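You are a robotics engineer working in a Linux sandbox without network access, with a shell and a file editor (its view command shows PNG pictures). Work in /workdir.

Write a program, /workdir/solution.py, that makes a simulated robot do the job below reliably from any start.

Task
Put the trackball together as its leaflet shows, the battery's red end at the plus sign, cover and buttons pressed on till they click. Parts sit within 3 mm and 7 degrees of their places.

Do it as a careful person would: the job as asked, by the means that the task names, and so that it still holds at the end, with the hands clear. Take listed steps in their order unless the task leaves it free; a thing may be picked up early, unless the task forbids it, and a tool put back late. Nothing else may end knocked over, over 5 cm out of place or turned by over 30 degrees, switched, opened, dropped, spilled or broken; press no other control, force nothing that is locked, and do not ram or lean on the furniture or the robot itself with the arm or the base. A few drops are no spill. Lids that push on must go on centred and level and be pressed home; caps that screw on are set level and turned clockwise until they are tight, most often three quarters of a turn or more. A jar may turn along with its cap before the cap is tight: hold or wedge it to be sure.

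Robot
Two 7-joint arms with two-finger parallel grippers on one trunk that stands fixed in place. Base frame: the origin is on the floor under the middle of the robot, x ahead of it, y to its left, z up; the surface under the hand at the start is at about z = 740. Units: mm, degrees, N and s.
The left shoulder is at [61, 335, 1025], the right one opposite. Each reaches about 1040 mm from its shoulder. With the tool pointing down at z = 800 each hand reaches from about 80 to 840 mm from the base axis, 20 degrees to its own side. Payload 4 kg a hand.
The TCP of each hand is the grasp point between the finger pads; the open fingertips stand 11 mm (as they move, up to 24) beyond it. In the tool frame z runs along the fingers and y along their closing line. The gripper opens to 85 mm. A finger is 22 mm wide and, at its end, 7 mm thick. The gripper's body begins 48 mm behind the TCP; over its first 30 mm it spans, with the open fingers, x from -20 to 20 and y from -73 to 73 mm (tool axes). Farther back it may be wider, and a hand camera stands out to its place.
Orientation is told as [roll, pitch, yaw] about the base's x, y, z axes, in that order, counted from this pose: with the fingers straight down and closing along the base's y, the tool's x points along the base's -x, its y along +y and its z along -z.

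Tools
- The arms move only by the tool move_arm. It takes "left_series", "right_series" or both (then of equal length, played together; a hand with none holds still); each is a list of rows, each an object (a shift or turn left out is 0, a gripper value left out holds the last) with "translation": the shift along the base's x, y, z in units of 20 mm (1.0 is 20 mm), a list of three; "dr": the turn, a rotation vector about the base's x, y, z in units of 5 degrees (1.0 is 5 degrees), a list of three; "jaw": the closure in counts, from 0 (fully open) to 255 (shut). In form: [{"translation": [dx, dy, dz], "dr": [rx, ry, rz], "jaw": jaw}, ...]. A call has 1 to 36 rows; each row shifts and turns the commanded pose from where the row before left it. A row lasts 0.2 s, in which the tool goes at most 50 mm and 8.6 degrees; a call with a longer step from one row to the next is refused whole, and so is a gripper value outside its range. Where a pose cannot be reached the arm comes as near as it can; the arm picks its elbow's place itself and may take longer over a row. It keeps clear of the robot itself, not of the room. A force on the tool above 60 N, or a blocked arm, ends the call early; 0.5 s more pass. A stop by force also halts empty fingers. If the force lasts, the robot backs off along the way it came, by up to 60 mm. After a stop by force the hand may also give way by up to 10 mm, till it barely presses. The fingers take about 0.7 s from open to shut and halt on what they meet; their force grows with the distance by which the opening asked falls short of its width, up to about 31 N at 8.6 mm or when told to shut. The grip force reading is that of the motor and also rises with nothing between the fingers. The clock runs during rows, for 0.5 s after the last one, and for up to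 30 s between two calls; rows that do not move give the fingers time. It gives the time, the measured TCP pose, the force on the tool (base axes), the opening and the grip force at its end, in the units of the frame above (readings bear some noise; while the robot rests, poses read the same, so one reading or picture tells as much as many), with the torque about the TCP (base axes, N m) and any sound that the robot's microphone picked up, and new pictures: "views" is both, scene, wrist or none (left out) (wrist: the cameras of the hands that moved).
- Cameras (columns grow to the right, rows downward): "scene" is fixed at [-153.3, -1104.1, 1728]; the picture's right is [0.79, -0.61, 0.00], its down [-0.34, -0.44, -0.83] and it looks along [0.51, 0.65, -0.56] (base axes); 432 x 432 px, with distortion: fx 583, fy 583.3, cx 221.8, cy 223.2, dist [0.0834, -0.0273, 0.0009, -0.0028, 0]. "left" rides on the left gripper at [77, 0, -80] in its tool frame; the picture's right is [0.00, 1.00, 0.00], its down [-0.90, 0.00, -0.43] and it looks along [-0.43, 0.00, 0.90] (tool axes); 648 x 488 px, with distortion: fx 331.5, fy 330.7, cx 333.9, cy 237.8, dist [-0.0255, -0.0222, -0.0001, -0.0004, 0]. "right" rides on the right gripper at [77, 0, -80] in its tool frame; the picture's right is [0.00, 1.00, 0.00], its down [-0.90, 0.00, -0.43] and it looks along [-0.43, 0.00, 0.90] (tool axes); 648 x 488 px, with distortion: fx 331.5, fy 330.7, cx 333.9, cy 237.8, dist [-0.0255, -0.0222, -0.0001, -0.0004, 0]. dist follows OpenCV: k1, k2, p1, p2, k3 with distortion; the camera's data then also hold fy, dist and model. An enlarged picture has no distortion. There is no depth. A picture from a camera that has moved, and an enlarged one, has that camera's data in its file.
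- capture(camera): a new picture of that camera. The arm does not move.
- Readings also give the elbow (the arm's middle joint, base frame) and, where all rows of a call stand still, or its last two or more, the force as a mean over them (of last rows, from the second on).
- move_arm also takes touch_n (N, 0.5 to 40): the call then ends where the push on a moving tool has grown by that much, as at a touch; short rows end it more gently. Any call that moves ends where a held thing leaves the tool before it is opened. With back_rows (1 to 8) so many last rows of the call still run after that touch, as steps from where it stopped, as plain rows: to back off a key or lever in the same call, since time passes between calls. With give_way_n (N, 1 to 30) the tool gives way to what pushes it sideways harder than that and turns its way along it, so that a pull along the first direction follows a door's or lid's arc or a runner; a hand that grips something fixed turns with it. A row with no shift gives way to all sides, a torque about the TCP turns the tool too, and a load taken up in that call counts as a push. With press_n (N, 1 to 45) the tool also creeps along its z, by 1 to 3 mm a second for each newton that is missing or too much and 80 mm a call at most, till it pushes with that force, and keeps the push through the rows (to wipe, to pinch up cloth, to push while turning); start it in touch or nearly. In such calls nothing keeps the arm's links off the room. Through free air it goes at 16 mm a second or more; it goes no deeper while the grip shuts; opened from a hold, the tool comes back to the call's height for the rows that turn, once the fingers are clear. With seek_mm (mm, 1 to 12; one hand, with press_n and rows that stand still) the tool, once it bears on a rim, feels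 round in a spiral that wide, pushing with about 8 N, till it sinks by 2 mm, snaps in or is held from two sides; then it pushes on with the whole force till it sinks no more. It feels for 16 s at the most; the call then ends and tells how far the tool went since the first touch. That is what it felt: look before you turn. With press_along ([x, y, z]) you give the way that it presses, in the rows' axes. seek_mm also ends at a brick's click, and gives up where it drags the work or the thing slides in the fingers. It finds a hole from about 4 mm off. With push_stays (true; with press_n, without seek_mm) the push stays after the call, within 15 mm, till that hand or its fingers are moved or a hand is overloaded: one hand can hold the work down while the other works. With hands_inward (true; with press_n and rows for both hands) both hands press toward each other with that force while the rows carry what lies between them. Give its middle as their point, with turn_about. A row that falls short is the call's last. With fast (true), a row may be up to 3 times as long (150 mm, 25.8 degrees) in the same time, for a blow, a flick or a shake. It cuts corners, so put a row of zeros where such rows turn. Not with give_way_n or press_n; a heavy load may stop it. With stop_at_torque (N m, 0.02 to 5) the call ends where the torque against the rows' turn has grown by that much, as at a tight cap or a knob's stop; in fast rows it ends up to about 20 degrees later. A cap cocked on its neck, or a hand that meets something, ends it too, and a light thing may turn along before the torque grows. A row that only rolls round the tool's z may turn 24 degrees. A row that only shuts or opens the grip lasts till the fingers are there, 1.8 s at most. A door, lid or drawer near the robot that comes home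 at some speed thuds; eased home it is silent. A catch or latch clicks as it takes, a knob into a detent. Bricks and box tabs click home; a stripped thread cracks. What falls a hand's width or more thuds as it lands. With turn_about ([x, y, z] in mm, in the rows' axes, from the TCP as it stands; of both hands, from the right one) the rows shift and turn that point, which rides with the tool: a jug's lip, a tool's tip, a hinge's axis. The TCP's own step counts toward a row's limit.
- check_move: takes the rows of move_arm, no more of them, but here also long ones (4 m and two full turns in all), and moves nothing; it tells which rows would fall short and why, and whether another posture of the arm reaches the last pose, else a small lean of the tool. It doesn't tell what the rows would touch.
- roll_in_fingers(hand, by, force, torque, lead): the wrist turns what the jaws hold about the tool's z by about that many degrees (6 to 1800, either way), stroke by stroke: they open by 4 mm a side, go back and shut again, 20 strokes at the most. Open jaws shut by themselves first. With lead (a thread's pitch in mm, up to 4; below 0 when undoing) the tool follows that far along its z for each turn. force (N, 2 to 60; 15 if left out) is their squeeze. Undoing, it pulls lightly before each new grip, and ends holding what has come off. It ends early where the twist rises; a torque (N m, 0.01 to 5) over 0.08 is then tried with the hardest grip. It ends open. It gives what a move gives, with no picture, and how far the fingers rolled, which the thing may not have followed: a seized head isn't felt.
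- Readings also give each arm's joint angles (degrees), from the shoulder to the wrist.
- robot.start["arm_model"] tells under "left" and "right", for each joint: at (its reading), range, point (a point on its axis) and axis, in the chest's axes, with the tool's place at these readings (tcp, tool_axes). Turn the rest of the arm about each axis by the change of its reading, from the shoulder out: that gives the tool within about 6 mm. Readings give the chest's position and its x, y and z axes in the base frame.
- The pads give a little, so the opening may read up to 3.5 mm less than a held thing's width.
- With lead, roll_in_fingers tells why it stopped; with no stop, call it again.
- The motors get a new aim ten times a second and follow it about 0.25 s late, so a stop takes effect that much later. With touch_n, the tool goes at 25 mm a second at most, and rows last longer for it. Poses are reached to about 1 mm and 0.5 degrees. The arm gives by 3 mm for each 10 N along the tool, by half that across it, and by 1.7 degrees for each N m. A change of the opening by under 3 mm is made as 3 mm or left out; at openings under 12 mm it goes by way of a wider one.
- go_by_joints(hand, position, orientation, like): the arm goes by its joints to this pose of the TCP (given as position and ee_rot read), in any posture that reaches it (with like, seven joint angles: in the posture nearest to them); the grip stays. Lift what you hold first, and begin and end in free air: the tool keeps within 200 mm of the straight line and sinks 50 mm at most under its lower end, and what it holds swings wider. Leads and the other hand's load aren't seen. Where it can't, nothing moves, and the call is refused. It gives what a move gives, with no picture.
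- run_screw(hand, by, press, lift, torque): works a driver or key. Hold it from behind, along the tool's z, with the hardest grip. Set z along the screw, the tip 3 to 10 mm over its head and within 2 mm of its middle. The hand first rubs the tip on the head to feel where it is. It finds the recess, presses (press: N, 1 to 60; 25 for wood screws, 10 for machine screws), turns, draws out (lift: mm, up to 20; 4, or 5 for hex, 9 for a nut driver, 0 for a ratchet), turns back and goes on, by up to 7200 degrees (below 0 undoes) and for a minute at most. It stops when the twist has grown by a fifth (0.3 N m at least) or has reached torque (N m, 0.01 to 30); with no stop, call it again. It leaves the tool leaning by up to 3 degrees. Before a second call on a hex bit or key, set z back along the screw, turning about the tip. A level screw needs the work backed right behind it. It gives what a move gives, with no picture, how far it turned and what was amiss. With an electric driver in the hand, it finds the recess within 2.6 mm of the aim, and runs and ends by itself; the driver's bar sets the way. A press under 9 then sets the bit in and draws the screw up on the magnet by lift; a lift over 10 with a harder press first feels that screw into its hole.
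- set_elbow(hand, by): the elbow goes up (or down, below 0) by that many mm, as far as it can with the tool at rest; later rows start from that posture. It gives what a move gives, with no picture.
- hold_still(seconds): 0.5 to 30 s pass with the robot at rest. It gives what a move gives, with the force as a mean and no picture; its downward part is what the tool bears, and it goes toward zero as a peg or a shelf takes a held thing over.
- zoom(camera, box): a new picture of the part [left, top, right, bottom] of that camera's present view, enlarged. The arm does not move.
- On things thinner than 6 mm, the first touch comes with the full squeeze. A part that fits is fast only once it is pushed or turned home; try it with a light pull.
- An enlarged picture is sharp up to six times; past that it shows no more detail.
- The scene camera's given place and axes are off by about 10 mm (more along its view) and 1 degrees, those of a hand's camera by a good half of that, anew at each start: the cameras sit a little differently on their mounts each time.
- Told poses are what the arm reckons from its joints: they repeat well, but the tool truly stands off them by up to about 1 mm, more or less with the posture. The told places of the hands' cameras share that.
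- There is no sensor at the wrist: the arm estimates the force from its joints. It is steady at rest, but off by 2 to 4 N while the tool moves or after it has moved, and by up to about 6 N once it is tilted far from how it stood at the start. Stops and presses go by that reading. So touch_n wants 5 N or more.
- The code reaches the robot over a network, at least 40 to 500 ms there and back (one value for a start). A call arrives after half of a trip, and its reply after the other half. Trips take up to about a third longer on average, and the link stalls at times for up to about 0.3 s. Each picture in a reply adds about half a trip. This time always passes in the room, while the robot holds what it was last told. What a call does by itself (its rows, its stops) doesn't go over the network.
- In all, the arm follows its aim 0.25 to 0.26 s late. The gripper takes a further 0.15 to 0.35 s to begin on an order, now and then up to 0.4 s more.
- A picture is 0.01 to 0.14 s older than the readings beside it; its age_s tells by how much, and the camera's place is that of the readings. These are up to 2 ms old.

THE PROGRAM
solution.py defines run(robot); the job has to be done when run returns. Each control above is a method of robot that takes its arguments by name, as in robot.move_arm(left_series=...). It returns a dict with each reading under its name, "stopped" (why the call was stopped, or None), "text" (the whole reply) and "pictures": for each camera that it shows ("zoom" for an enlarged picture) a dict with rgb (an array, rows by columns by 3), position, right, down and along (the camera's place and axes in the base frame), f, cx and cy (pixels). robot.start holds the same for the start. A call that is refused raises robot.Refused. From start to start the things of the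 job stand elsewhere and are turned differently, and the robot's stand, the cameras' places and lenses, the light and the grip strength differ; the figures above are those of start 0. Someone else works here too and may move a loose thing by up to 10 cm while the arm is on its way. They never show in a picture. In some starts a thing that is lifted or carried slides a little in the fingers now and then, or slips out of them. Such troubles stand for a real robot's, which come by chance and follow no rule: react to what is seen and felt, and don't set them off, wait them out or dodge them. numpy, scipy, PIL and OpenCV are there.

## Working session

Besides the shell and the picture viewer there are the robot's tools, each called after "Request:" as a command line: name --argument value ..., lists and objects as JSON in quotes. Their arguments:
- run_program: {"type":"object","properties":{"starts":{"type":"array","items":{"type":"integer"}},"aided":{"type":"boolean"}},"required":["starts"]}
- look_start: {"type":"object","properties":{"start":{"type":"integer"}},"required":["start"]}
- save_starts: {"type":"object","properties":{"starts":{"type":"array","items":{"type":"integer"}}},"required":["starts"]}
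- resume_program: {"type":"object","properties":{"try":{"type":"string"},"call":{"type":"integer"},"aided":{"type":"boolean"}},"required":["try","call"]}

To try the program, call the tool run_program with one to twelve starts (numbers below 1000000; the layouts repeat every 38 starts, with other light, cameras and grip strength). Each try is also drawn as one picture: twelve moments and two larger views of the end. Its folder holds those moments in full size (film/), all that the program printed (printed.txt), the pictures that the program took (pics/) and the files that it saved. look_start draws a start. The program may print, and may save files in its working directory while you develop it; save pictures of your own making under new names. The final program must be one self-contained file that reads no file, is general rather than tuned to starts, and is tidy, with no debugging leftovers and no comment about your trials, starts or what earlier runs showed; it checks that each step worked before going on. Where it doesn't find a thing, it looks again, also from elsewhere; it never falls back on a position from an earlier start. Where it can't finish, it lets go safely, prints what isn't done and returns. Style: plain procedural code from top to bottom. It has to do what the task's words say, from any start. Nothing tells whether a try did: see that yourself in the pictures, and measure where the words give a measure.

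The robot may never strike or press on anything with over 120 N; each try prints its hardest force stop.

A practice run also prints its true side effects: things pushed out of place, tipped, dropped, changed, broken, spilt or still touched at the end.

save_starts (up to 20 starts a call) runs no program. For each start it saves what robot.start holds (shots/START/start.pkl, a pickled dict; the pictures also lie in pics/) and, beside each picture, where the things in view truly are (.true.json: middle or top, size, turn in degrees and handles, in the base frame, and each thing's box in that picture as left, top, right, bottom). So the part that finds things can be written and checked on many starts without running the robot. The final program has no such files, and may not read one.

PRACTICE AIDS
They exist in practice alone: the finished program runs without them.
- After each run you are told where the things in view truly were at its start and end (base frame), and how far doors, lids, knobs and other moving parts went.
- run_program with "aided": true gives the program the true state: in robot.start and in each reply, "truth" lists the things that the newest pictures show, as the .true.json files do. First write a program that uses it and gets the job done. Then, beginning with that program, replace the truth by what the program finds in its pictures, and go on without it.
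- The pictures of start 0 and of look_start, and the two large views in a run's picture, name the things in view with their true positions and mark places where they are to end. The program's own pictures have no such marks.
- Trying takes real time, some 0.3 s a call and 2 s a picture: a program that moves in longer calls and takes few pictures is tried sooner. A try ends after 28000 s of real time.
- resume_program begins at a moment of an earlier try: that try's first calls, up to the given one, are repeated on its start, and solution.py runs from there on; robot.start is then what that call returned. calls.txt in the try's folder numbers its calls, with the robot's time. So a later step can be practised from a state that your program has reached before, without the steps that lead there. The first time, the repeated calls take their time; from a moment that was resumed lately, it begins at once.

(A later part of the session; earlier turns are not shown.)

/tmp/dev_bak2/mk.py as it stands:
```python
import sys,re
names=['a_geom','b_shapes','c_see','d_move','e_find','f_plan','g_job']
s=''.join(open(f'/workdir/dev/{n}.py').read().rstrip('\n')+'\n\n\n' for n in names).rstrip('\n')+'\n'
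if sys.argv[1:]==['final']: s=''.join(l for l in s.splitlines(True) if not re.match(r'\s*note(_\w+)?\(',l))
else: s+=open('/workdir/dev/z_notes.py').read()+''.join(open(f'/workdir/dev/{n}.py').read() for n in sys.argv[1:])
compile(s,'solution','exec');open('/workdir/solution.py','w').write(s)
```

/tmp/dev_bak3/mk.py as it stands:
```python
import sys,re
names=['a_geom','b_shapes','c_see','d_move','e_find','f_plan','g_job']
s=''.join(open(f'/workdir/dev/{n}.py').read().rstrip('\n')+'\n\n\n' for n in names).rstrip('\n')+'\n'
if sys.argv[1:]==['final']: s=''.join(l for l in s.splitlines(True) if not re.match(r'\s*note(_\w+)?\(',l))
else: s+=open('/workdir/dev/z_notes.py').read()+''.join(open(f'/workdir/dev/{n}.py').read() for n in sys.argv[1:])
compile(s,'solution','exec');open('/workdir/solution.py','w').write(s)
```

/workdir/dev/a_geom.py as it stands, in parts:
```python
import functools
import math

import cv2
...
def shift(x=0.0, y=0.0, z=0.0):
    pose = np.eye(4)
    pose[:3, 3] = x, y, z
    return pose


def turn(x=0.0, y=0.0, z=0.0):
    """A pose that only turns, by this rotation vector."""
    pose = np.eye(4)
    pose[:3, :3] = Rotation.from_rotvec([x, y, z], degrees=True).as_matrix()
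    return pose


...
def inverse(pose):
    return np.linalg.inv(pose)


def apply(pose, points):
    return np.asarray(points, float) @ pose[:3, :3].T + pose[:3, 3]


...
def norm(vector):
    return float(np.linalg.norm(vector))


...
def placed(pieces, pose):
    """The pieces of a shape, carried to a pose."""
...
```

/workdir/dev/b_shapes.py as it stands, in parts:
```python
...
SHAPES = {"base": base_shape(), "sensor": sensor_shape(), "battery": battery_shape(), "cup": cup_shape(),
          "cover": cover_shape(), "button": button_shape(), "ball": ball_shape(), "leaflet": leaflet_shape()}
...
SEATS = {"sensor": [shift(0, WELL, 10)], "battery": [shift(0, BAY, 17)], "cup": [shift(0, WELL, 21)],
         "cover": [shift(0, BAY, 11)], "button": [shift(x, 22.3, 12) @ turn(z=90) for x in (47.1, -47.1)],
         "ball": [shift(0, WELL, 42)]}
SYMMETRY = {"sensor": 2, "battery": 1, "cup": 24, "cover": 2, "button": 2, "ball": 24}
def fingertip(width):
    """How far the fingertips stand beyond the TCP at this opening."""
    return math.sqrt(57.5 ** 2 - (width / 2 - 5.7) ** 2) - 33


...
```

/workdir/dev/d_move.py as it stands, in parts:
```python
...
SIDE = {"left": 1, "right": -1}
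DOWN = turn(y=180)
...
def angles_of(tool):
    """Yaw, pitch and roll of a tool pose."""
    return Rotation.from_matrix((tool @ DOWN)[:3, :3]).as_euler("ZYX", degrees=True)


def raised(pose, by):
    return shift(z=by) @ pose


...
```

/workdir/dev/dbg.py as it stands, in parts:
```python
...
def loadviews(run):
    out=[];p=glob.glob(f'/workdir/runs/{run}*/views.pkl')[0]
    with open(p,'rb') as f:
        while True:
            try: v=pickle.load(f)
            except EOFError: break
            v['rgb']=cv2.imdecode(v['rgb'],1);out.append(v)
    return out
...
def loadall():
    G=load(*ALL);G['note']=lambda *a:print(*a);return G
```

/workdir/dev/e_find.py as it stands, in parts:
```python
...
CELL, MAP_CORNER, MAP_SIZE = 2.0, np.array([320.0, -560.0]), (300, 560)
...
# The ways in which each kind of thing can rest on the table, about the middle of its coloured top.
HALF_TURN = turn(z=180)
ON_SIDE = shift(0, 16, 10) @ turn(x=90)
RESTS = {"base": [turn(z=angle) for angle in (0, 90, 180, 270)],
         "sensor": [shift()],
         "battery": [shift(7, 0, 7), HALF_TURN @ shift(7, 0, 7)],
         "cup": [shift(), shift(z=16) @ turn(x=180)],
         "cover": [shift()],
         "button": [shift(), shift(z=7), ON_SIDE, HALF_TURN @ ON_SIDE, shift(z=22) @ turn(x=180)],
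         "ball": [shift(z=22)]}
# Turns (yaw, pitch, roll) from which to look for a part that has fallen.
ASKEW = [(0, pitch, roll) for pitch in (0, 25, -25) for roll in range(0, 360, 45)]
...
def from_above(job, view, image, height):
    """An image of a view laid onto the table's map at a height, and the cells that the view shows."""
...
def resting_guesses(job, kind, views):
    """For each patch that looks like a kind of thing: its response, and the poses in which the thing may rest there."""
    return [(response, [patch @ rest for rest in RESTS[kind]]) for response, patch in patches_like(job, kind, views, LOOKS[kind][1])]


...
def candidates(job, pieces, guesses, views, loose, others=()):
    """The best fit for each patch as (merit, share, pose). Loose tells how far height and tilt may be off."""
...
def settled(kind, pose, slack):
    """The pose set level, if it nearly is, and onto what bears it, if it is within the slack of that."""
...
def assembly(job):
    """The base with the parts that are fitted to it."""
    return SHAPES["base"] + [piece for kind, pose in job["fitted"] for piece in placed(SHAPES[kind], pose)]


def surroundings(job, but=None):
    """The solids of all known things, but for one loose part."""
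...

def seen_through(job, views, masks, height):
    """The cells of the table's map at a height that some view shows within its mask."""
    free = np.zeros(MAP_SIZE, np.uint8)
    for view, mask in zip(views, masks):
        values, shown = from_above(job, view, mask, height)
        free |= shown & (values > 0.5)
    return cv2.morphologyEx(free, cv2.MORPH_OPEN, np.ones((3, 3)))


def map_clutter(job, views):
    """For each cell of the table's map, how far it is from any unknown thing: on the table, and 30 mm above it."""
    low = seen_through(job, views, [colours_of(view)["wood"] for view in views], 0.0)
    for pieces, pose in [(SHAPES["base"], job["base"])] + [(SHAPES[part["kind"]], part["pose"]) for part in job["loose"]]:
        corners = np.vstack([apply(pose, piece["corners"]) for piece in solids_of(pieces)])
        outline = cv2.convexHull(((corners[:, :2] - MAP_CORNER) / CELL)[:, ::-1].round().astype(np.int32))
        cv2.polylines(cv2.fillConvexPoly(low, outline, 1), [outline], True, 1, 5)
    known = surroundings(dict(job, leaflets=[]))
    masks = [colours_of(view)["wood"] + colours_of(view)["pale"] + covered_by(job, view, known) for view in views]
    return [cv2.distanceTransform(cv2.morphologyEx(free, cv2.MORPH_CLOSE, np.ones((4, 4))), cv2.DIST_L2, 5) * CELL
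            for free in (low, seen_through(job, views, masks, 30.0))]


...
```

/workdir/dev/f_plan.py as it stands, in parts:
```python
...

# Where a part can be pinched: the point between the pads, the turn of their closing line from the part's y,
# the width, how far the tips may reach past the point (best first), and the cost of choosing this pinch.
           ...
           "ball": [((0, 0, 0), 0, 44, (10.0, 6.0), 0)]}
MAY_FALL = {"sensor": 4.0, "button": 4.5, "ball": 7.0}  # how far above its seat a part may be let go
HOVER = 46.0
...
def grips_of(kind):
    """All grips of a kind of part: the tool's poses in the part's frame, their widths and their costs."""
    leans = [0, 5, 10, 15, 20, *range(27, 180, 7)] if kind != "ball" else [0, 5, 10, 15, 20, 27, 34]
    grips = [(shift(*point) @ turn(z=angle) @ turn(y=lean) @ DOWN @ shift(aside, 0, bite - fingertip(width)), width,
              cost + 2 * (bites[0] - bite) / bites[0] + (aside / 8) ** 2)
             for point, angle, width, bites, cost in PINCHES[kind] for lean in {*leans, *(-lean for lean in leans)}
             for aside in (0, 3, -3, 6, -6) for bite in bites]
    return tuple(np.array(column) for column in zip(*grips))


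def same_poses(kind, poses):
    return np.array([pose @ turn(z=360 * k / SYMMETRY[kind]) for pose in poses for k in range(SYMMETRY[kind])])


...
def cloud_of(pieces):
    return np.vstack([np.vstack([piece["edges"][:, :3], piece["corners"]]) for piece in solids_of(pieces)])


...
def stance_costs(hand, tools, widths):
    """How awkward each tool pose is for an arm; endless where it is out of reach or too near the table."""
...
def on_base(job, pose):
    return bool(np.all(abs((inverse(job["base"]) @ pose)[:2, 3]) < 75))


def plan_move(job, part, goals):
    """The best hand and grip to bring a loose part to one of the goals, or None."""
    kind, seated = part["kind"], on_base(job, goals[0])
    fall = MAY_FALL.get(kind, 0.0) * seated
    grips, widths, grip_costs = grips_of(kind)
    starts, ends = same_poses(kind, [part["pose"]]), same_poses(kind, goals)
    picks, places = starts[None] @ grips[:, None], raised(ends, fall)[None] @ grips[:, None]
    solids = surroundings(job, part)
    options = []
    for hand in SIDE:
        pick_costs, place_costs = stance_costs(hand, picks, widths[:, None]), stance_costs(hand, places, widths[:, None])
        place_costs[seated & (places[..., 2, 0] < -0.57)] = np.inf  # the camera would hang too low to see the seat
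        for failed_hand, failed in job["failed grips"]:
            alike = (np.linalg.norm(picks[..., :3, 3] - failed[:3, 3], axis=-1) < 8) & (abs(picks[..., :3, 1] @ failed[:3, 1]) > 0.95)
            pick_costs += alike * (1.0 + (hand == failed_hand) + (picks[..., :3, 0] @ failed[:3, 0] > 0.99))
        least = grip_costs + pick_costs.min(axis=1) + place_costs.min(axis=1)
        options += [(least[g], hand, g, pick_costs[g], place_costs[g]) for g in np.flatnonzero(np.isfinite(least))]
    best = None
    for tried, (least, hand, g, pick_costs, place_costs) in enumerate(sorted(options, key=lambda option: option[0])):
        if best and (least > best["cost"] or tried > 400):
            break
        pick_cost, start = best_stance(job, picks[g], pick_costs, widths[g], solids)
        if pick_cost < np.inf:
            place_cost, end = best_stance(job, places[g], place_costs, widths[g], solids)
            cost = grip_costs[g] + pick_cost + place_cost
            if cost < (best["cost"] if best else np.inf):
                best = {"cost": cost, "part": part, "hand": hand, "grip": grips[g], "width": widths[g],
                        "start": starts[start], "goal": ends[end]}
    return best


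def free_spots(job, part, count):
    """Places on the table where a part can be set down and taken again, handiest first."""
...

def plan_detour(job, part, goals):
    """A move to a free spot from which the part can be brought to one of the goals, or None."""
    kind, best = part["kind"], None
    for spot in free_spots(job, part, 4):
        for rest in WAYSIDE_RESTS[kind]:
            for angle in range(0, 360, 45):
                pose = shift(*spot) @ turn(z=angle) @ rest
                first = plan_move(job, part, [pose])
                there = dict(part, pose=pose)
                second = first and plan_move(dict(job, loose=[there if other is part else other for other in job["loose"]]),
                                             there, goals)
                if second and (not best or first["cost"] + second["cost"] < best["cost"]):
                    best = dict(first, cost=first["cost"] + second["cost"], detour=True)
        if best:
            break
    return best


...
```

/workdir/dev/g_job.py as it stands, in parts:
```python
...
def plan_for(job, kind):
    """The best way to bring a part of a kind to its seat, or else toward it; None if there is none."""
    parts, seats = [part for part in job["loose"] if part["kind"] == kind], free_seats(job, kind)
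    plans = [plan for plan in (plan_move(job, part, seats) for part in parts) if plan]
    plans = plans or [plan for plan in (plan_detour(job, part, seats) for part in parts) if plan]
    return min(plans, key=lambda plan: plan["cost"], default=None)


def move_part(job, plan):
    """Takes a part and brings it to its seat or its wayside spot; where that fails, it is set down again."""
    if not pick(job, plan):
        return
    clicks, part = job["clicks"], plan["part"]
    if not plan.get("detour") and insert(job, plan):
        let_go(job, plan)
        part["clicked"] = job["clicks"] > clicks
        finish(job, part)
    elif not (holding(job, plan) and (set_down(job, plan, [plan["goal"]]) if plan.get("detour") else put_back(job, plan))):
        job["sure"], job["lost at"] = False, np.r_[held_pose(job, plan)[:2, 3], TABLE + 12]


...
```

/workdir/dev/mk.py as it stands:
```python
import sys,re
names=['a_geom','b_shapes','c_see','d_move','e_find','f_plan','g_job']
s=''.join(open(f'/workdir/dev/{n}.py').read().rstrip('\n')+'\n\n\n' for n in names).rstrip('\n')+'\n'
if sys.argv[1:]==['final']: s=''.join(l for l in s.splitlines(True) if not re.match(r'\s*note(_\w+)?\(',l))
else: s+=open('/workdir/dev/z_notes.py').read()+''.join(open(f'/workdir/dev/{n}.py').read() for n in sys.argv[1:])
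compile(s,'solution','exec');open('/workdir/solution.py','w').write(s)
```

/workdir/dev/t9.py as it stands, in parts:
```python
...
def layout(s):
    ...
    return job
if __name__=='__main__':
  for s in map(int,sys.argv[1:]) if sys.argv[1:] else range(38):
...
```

View /tmp/a.png

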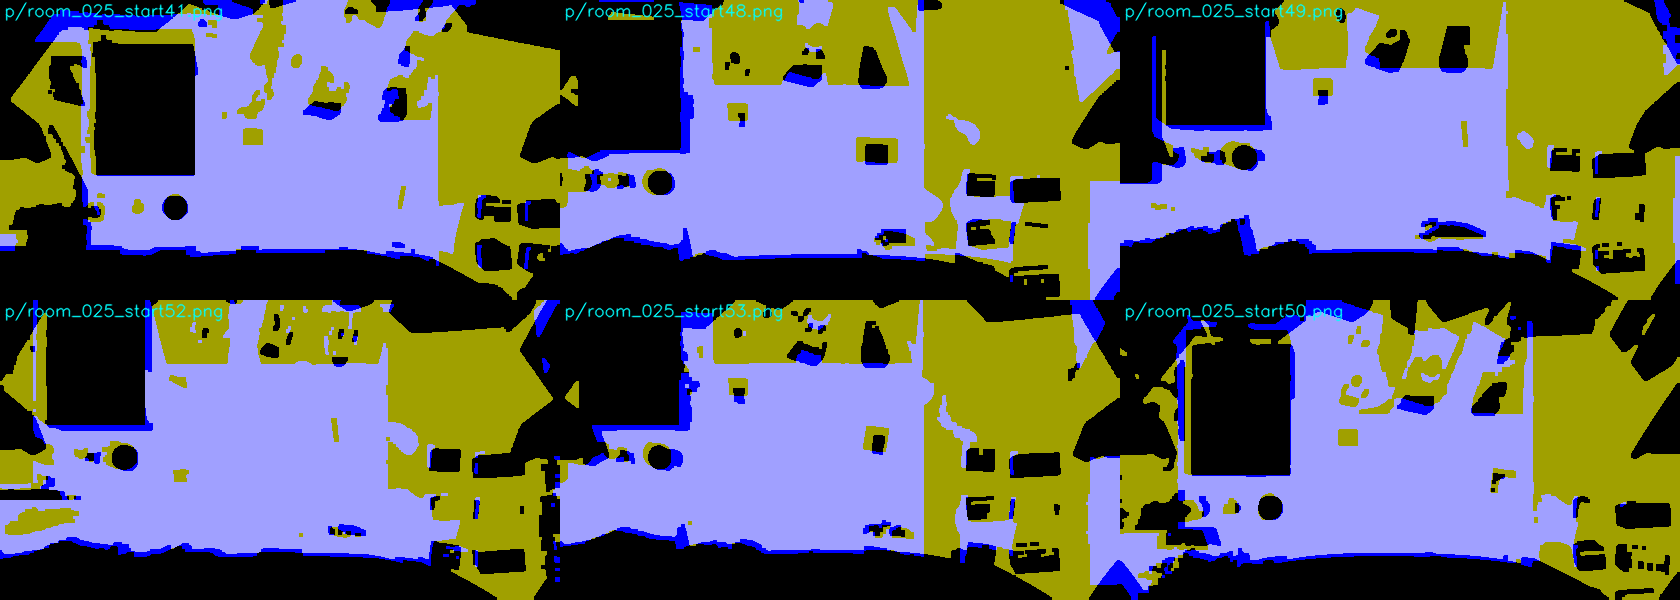

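```bash
cd /workdir/dev && cat > ed.py <<'EOF'
def sub(p,a,b,n=1):
    s=open(p).read();assert s.count(a)>=1,(p,a);assert n!=1 or s.count(a)==1,(p,a,s.count(a));open(p,'w').write(s.replace(a,b))
def between(p,a,b,new):
    s=open(p).read();i=s.index(a);j=s.index(b,i) if b else len(s);open(p,'w').write(s[:i]+new+s[j:])
EOF
python3 - <<'EOF'
from ed import *
between('e_find.py','def seen_through','def map_clutter','''def seen_through(job, views, masks, height):
    """The cells of the table's map at a height that some view shows within its mask, or that no view shows."""
    free, unseen = np.zeros(MAP_SIZE, np.uint8), np.ones(MAP_SIZE, np.uint8)
    for view, mask in zip(views, masks):
        values, shown = from_above(job, view, mask, height)
        free |= shown & (values > 0.5)
        unseen &= ~shown
    return cv2.morphologyEx(free | unseen, cv2.MORPH_OPEN, np.ones((3, 3)))


''')
sub('e_find.py','''HALF_TURN = turn(z=180)
ON_SIDE = shift(0, 16, 10) @ turn(x=90)
RESTS = {"base": [turn(z=angle) for angle in (0, 90, 180, 270)],
         "sensor": [shift()],
         "battery": [shift(7, 0, 7), HALF_TURN @ shift(7, 0, 7)],
         "cup": [shift(), shift(z=16) @ turn(x=180)],
         "cover": [shift()],
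         "button": [shift(), shift(z=7), ON_SIDE, HALF_TURN @ ON_SIDE, shift(z=22) @ turn(x=180)],
         "ball": [shift(z=22)]}
''','''ON_SIDE = {"sensor": shift(0, 5, 12) @ turn(x=90), "cup": shift(0, 8, 26) @ turn(x=90),
           "cover": shift(0, 12, 18) @ turn(x=90), "button": shift(0, 16, 10) @ turn(x=90)}
UPSIDE_DOWN = {kind: shift(z=height) @ turn(x=180) for kind, height in (("sensor", 10), ("cup", 16), ("cover", 24), ("button", 22))}
RESTS = {"base": [turn(z=angle) for angle in (0, 90, 180, 270)],
         "sensor": [shift()],
         "battery": [shift(7, 0, 7), turn(z=180) @ shift(7, 0, 7)],
         "cup": [shift(), UPSIDE_DOWN["cup"]],
         "cover": [shift(), ON_SIDE["cover"], turn(z=180) @ ON_SIDE["cover"], UPSIDE_DOWN["cover"]],
         "button": [shift(), shift(z=7), ON_SIDE["button"], turn(z=180) @ ON_SIDE["button"], UPSIDE_DOWN["button"]],
         "ball": [shift(z=22)]}
''')
between('f_plan.py','# Where a part can be pinched','MAY_FALL =','''# Where a part can be pinched: the point between the pads, the turn from the part's y to their closing line, the width,
# how far the tips may reach past the point (best first), the most that the fingers may lean, and the cost of this pinch.
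PINCHES = {"sensor": [((0, 0, 6), (0, 0, 0), 24, (4.7, 3.0, 2.0), 180, 0), ((0, 0, 7), (0, 0, 90), 18, (3.5,), 10, 2),
                      ((0, 0, 1), (0, 0, 90), 44, (6.0, 3.0), 180, 3), *[((0, 0, 5), (x, 0, 0), 10, (5.0,), 180, 4) for x in (90, -90)]],
           "battery": [*[((x, 0, 0), (0, 0, z), 14, (5.7, 4.0, 2.3), 180, abs(x) / 10) for x in (0, 5, -5) for z in (0, 180)],
                       *[((0, 0, 0), (0, 0, z), 50, (4.0,), 180, 2) for z in (90, -90)]],
           "cup": [((0, 0, 9), (0, 0, 0), 52, (5.0, 3.0), 180, 0), *[((0, 0, 8), (x, 0, 0), 16, (2.0,), 180, 4) for x in (90, -90)]],
           "cover": [*[((x, 0, 20), (0, 0, 0), 38, (9.0, 5.0), 180, abs(x) / 12) for x in (0, 14, -14)],
                     ((0, 0, 20), (0, 0, 90), 78, (9.0, 5.0), 180, 2), *[((0, 0, 12), (x, 0, 0), 24, (2.0,), 180, 4) for x in (90, -90)]],
           "button": [*[((x, 0, 16), (0, 0, 0), 20, (4.5, 2.5, 1.0), 180, abs(x) / 10) for x in (0, 12, -12)],
                      ((0, 0, 16), (0, 0, 90), 52, (5.0, 3.0), 180, 3), *[((0, 0, 11), (x, 0, 0), 22, (6.0,), 180, 4) for x in (90, -90)]],
           "ball": [((0, 0, 0), (0, 0, 0), 44, (10.0, 6.0), 34, 0)]}
# How a part may be set down on the way to its seat, the handiest first.
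WAYSIDE_RESTS = {"sensor": [shift(z=4), ON_SIDE["sensor"], UPSIDE_DOWN["sensor"]], "battery": [shift(z=7)], "ball": [shift(z=22)],
                 **{kind: [shift(), ON_SIDE[kind], UPSIDE_DOWN[kind]] for kind in ("cup", "cover", "button")}}
''')
between('f_plan.py','    leans = [0, 5','    return tuple(np.array','''    leans = [0, 5, 10, 15, 20, *range(27, 180, 7)]
    grips = [(shift(*point) @ turn(*spin) @ turn(y=lean) @ DOWN @ shift(aside, 0, bite - fingertip(width)), width,
              cost + 2 * (bites[0] - bite) / bites[0] + (aside / 8) ** 2)
             for point, spin, width, bites, most, cost in PINCHES[kind] for lean in {*leans, *(-lean for lean in leans)}
             for aside in (0, 3, -3, 6, -6) for bite in bites if abs(lean) <= most]
''')
between('f_plan.py','def plan_move','    best = None\n    for tried','''def plan_move(job, part, goals, onward=0.0):
    """The best hand and grip to bring a loose part to one of the goals, which may each add an onward cost; or None."""
    kind, seated = part["kind"], on_base(job, goals[0])
    grips, widths, grip_costs = grips_of(kind)
    starts, ends = same_poses(kind, [part["pose"]]), same_poses(kind, goals)
    onward = np.repeat(np.broadcast_to(onward, len(goals)), SYMMETRY[kind])
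    picks, places = starts[None] @ grips[:, None], raised(ends, MAY_FALL.get(kind, 0.0) * seated)[None] @ grips[:, None]
    solids = surroundings(job, part)
    options = []
    for hand in SIDE:
        pick_costs, place_costs = stance_costs(hand, picks, widths[:, None]), np.full(places.shape[:2], np.inf)
        usable = np.isfinite(pick_costs).any(axis=1)
        place_costs[usable] = stance_costs(hand, places[usable], widths[usable, None]) + onward
        place_costs[seated & (places[..., 2, 0] < -0.57)] = np.inf  # the camera would hang too low to see the seat
        for failed_hand, failed in job["failed grips"]:
            alike = (np.linalg.norm(picks[..., :3, 3] - failed[:3, 3], axis=-1) < 8) & (abs(picks[..., :3, 1] @ failed[:3, 1]) > 0.95)
            pick_costs += alike * (1.0 + (hand == failed_hand) + 2 * (picks[..., :3, 0] @ failed[:3, 0] > 0.9))
        least = grip_costs + pick_costs.min(axis=1) + place_costs.min(axis=1)
        options += [(least[g], hand, g, pick_costs[g], place_costs[g]) for g in np.flatnonzero(np.isfinite(least))]
''')
sub('f_plan.py','''"start": starts[start], "goal": ends[end]}''','''"start": starts[start], "goal": ends[end], "detour": not seated}''')
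between('f_plan.py','def plan_detour',None,'''def plan_detour(job, part, seats):
    """The first of the moves by way of free spots, and turning the part up if need be, that end at a seat; or None."""
    goals, onward, best = [], [], None
    spots = free_spots(job, part, 3)
    for rest in WAYSIDE_RESTS[part["kind"]]:
        handier = len(goals)
        for pose in [shift(*spot) @ turn(z=angle) @ rest for spot in spots for angle in range(0, 360, 45)]:
            there = dict(part, pose=pose)
            later = dict(job, loose=[there if other is part else other for other in job["loose"]])
            plan = plan_move(later, there, seats) or handier and plan_move(later, there, goals[:handier], onward[:handier])
            if plan:
                goals.append(pose)
                onward.append(plan["cost"] + 3)
        best = plan_move(job, part, goals, onward) if goals else None
        if best and best["cost"] < min(onward) + 12:
            break
    return best
''')
sub('g_job.py','''    plans = plans or [plan for plan in (plan_detour(job, part, seats) for part in parts) if plan]
''','''    if all(plan["cost"] > 15 for plan in plans):
        plans += [plan for plan in (plan_detour(job, part, seats) for part in parts) if plan]
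''')
sub('g_job.py','plan.get("detour")','plan["detour"]',3)
EOF
cat > t10.py <<'EOF'
from t9 import *
def chain(s,k,rest,seed):
    rng=np.random.default_rng(seed);job=layout(s)
    order=['sensor','battery','cup','cover','button']
    for f in order[:order.index(k)]:
        job['loose']=[p for p in job['loose'] if p['kind']!=f];job['fitted'].append((f,SEATS[f][0]))
    ps=[p for p in job['loose'] if p['kind']==k]
    if not ps: return 'no part'
    part=ps[0];part['pose']=shift(*part['pose'][:2,3],740)@turn(z=rng.uniform(0,360))@rest
    out=[];seats=[job['base']@S for S in SEATS[k]]
    for _ in range(5):
        t0=time.time();pl=[x for x in [plan_move(job,part,seats)] if x]
        if all(x['cost']>15 for x in pl): pl+=[x for x in [plan_detour(job,part,seats)] if x]
        if not pl: out.append('NONE %.0fs'%(time.time()-t0));break
        b=min(pl,key=lambda x:x['cost'])
        out.append('%s w%d %.0f/%.0f c%.0f up%.0f %.0fs'%(b['hand'][0],b['width'],angles_of(b['start']@b['grip'])[1],angles_of(b['goal']@b['grip'])[1],b['cost'],b['goal'][2,2],time.time()-t0))
        if not b['detour']: break
        part['pose']=settled(k,b['goal'],5)
    return ' | '.join(out)
def f(a): return '%d %s %s: %s'%(a[0],a[1],a[2],chain(a[0],a[1],{'side':ON_SIDE,'down':UPSIDE_DOWN}[a[2]][a[1]],a[0]))
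if __name__=='__main__':
    from multiprocessing import Pool
    with Pool(2) as p:
        for o in p.imap(f,[(int(s),k,r) for s in sys.argv[1:] for k in ON_SIDE for r in ('side','down')]): print(o,flush=True)
EOF
export OMP_NUM_THREADS=1 OPENBLAS_NUM_THREADS=1; time timeout 560 python3 t10.py 7
```

```text
7 sensor side: NONE 11s
7 sensor down: NONE 12s
7 cup side: l w52 -49/41 c9 up1 0s
7 cup down: l w52 48/-42 c21 up0 9s | l w52 -49/41 c9 up1 0s
7 cover side: r w78 -42/48 c10 up1 0s
7 cover down: NONE 4s
7 button side: r w52 -42/48 c13 up1 0s
7 button down: NONE 58s
real	1m14.969s
user	1m31.427s
sys	0m0.860s
```

```bash
cd /workdir/dev && python3 - <<'EOF'
from ed import *
between('f_plan.py','# Where a part can be pinched','# How a part may be set','''# Where a part can be pinched: the point between the pads, the turn from the part's y to their closing line, the width,
# how far the tips may reach past the point (best first), and the cost of choosing this pinch.
ACROSS, ALONG, THROUGH = [(0, 0, 0), (0, 0, 180)], [(0, 0, 90), (0, 0, -90)], [(90, 0, 0), (-90, 0, 0)]
PINCHES = {"sensor": [((0, 0, 6), ACROSS[:1], 24, (4.7, 3.0, 2.0), 0), ((0, 0, 7), ALONG[:1], 18, (3.5,), 2),
                      ((0, 0, 1), ALONG[:1], 44, (6.0, 3.0), 3), ((0, 0, 5), THROUGH, 10, (5.0,), 4)],
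           "battery": [*[((x, 0, 0), ACROSS, 14, (5.7, 4.0, 2.3), abs(x) / 10) for x in (0, 5, -5)],
                       ((0, 0, 0), ALONG, 50, (4.0,), 2)],
           "cup": [((0, 0, 9), ACROSS[:1], 52, (5.0, 3.0), 0), ((0, 0, 8), THROUGH, 16, (2.0,), 4)],
           "cover": [*[((x, 0, 20), ACROSS[:1], 38, (9.0, 5.0), abs(x) / 12) for x in (0, 14, -14)],
                     ((0, 0, 20), ALONG[:1], 78, (9.0, 5.0), 2), ((0, 0, 7), ALONG[:1], 73, (3.0,), 3),
                     ((0, 0, 12), THROUGH, 24, (2.0,), 4)],
           "button": [*[((x, 0, 16), ACROSS[:1], 20, (4.5, 2.5, 1.0), abs(x) / 10) for x in (0, 12, -12)],
                      ((0, 0, 16), ALONG[:1], 52, (5.0, 3.0), 3), ((0, 0, 12), ALONG[:1], 52, (3.0,), 5),
                      ((0, 0, 11), THROUGH, 22, (6.0,), 4)],
           "ball": [((0, 0, 0), ACROSS[:1], 44, (10.0, 6.0), 0)]}
''')
sub('f_plan.py','"sensor": [shift(z=4), ON','"sensor": [shift(z=8), ON')
between('f_plan.py','    leans = [0, 5','    return tuple(np.array','''    leans, points, grips = [0, 5, 10, 15, 20, *range(27, 180, 7)], cloud_of(SHAPES[kind]), []
    for point, spins, width, bites, cost in PINCHES[kind]:
        for spin, lean, aside, bite in itertools.product(spins, {*leans, *(-lean for lean in leans)}, (0, 3, -3, 6, -6), bites):
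            tips = shift(*point) @ turn(*spin) @ turn(y=lean) @ DOWN @ shift(aside, 0, bite)
            x, y, z = apply(inverse(tips), points).T
            if not np.any((abs(x) < 12) & (abs(y) > width / 2 + 1) & (z < 1)):
                grips.append((tips @ shift(z=-fingertip(width)), width, cost + 2 * (bites[0] - bite) / bites[0] + (aside / 8) ** 2))
''')
sub('a_geom.py','import functools\n','import functools\nimport itertools\n')
EOF
export OMP_NUM_THREADS=1 OPENBLAS_NUM_THREADS=1; time timeout 560 python3 t10.py 7 13 19
```

```text
7 sensor side: r w44 -28/62 c19 up1 11s | l w24 -0/-0 c1 up1 0s
7 sensor down: l w24 -6/-6 c40 up-1 11s | r w44 55/-35 c34 up0 11s | l w44 -28/62 c19 up1 11s | l w24 -0/-0 c1 up1 0s
7 cup side: l w52 -49/41 c9 up1 0s
7 cup down: l w52 48/-42 c21 up0 9s | l w52 -49/41 c9 up1 0s
7 cover side: r w78 -42/48 c10 up1 0s
7 cover down: r w73 48/-42 c25 up0 4s | l w78 -42/48 c10 up1 0s
7 button side: r w52 -42/48 c13 up1 0s
7 button down: NONE 53s
13 sensor side: l w44 -28/62 c18 up1 12s | l w24 -0/-0 c1 up1 0s
13 sensor down: l w24 -6/-6 c40 up-1 12s | l w44 55/-35 c34 up0 12s | l w44 -28/62 c18 up1 12s | l w24 -0/-0 c1 up1 0s
13 cup side: l w52 -49/41 c9 up1 0s
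13 cup down: l w52 48/-42 c21 up0 8s | r w52 -49/41 c9 up1 0s
13 cover side: l w78 -42/48 c11 up1 0s
13 cover down: r w73 -41/49 c25 up0 4s | l w78 -42/48 c10 up1 0s
13 button side: l w52 -42/48 c12 up1 0s
13 button down: NONE 39s
19 sensor side: l w44 -28/62 c19 up1 17s | l w24 -0/-0 c1 up1 1s
19 sensor down: l w44 62/-28 c36 up0 17s | l w44 -28/62 c18 up1 17s | l w24 -0/-0 c1 up1 1s
19 cup side: l w52 56/-34 c9 up1 0s
19 cup down: l w52 48/-42 c21 up0 9s | r w52 -49/41 c9 up1 0s
19 cover side: r w78 -35/55 c12 up1 0s
19 cover down: r w73 -41/49 c25 up0 5s | r w78 -42/48 c11 up1 0s
19 button side: l w52 -28/62 c13 up1 0s
19 button down: NONE 65s
real	3m23.812s
user	5m37.228s
sys	0m1.772s
```

```bash
cd /workdir/dev && python3 - <<'EOF'
from ed import *
between('f_plan.py','# How a part may be set','MAY_FALL =','''# How a part may be let go on the way to its seat, the handiest first.
WAYSIDE_RESTS = {"sensor": [shift(z=8), shift(z=2) @ ON_SIDE["sensor"], UPSIDE_DOWN["sensor"]], "battery": [shift(z=7)],
                 "cup": [shift(), ON_SIDE["cup"], UPSIDE_DOWN["cup"]], "cover": [shift(), ON_SIDE["cover"], UPSIDE_DOWN["cover"]],
                 "button": [shift(), shift(z=3) @ ON_SIDE["button"], UPSIDE_DOWN["button"]], "ball": [shift(z=22)]}
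''')
sub('t10.py',"for k in ON_SIDE for r in ('side','down')","for k in ('button',) for r in ('down',)")
EOF
export OMP_NUM_THREADS=1 OPENBLAS_NUM_THREADS=1; time timeout 560 python3 t10.py 7 13 19 2
cat > u5.py <<'EOF'
from dbg import *
G=loadall();r=[];G['note']=lambda *a:r.append(a);globals().update({k:v for k,v in G.items() if k[0]!='_'})
V=loadviews('024_start9')
for ks in ([84,85,86,87,88,89,90,91,92],):
    v=V[ks[-1]+1];job={'mounts':v['mounts'],'leaflets':v['leaflets'],'work area':None,'fitted':v['fitted'],'loose':[],'base':v['base']}
    views=[V[k] for k in ks]
    for resp,starts in resting_guesses(job,'cover',views)[:2]:
        for st in starts:
            r.clear();c=candidates(job,SHAPES['cover'],[(resp,[st])],views,1.0,placed(assembly(job),job['base']))
            print(resp,st[2,:3],[(x[1],x[2][:3,3],x[2][2,:3]) for x in c])
print([t for t in V[90]['truth'] if 'cover' in t['name']])
EOF
python3 u5.py
```

```text
7 button down: r w52 -34/56 c28 up0 51s | l w52 -42/48 c12 up1 0s
13 button down: l w52 48/-42 c28 up0 38s | r w52 -35/55 c12 up1 0s
19 button down: r w52 -34/56 c28 up0 67s | r w52 -35/55 c12 up1 0s
2 button down: l w20 -6/-6 c32 up-1 52s | l w52 48/-42 c28 up0 54s | l w52 -35/55 c12 up1 0s
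0.8011360764503479 [0. 0. 1.] [(np.float64(0.7202797202797203), array([539.82, -37.05, 737.78]), array([ 0.  , -0.01,  1.  ]))]
0.8011360764503479 [0. 1. 0.] [(np.float64(0.41430332922318125), array([530.2 , -44.1 , 751.73]), array([-0.11,  0.99,  0.01]))]
0.8011360764503479 [0. 1. 0.] [(np.float64(0.515451174289246), array([550.94, -29.  , 756.95]), array([ 0.09,  0.96, -0.27]))]
0.8011360764503479 [ 0.  0. -1.] [(np.float64(0.9430232558139535), array([540.39, -37.18, 764.79]), array([ 0.01,  0.01, -1.  ]))]
0.45566344261169434 [0. 0. 1.] [(np.float64(0.40384615384615385), array([ 389.98, -438.64,  740.89]), array([-0.  , -0.05,  1.  ]))]
0.45566344261169434 [0. 1. 0.] [(np.float64(0.5566037735849056), array([ 373.74, -438.55,  757.96]), array([0.02, 1.  , 0.01]))]
0.45566344261169434 [0. 1. 0.] [(np.float64(0.5794392523364486), array([ 397.63, -437.44,  758.25]), array([-0.04,  1.  ,  0.  ]))]
0.45566344261169434 [ 0.  0. -1.] [(np.float64(0.6407766990291263), array([ 389.03, -438.27,  768.59]), array([-0.04, -0.05, -1.  ]))]
[{'name': 'palm cover', 'centre': [540.0, -37.0, 752.0], 'size': [78.0, 38.0, 24.0], 'yaw': -62.0, 'tilt': 180, 'foot_top_z': [740.0, 764.0]}]
real	2m37.600s
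user	4m18.613s
sys	0m0.793s
```

```bash
cd /workdir/dev && export OMP_NUM_THREADS=1 OPENBLAS_NUM_THREADS=1; (python3 t9.py $(seq 0 2 37) > /tmp/e.txt & python3 t9.py $(seq 1 2 37) > /tmp/o.txt; wait); cat /tmp/e.txt /tmp/o.txt | sort -n | grep -E "NONE|D |c([5-9]|[1-9][0-9])\.[0-9]" | cut -c1-220; wc -l /tmp/e.txt /tmp/o.txt; python3 mk.py
```

```text
0 sen r w24 -0/-0 c1.3|batD l w50 10/10 c6.4|cup r w52 10/10 c0.4|cov r w38 -0/-0 c0.3|but r w52 -0/-0 c3.0|but r w52 5/5 c3.1|bal r w44 0/-0 c0.8 12.4
10 sen l w24 -0/-0 c1.3|bat l w14 -0/-0 c1.0|cup l w52 -0/-0 c0.0|cov l w38 -0/-0 c0.3|but l w52 -35/55 c11.9|but r w52 -42/48 c12.0|bal r w44 5/5 c1.3 1.5
22 sen l w24 -0/-0 c1.3|bat l w14 -0/-0 c1.1|cup l w52 -0/-0 c0.0|cov l w38 -0/-0 c0.3|but l w20 -0/-0 c3.2|but l w52 -28/62 c13.2|bal l w44 -5/-5 c0.9 2.7
  19 /tmp/e.txt
  19 /tmp/o.txt
  38 total
```

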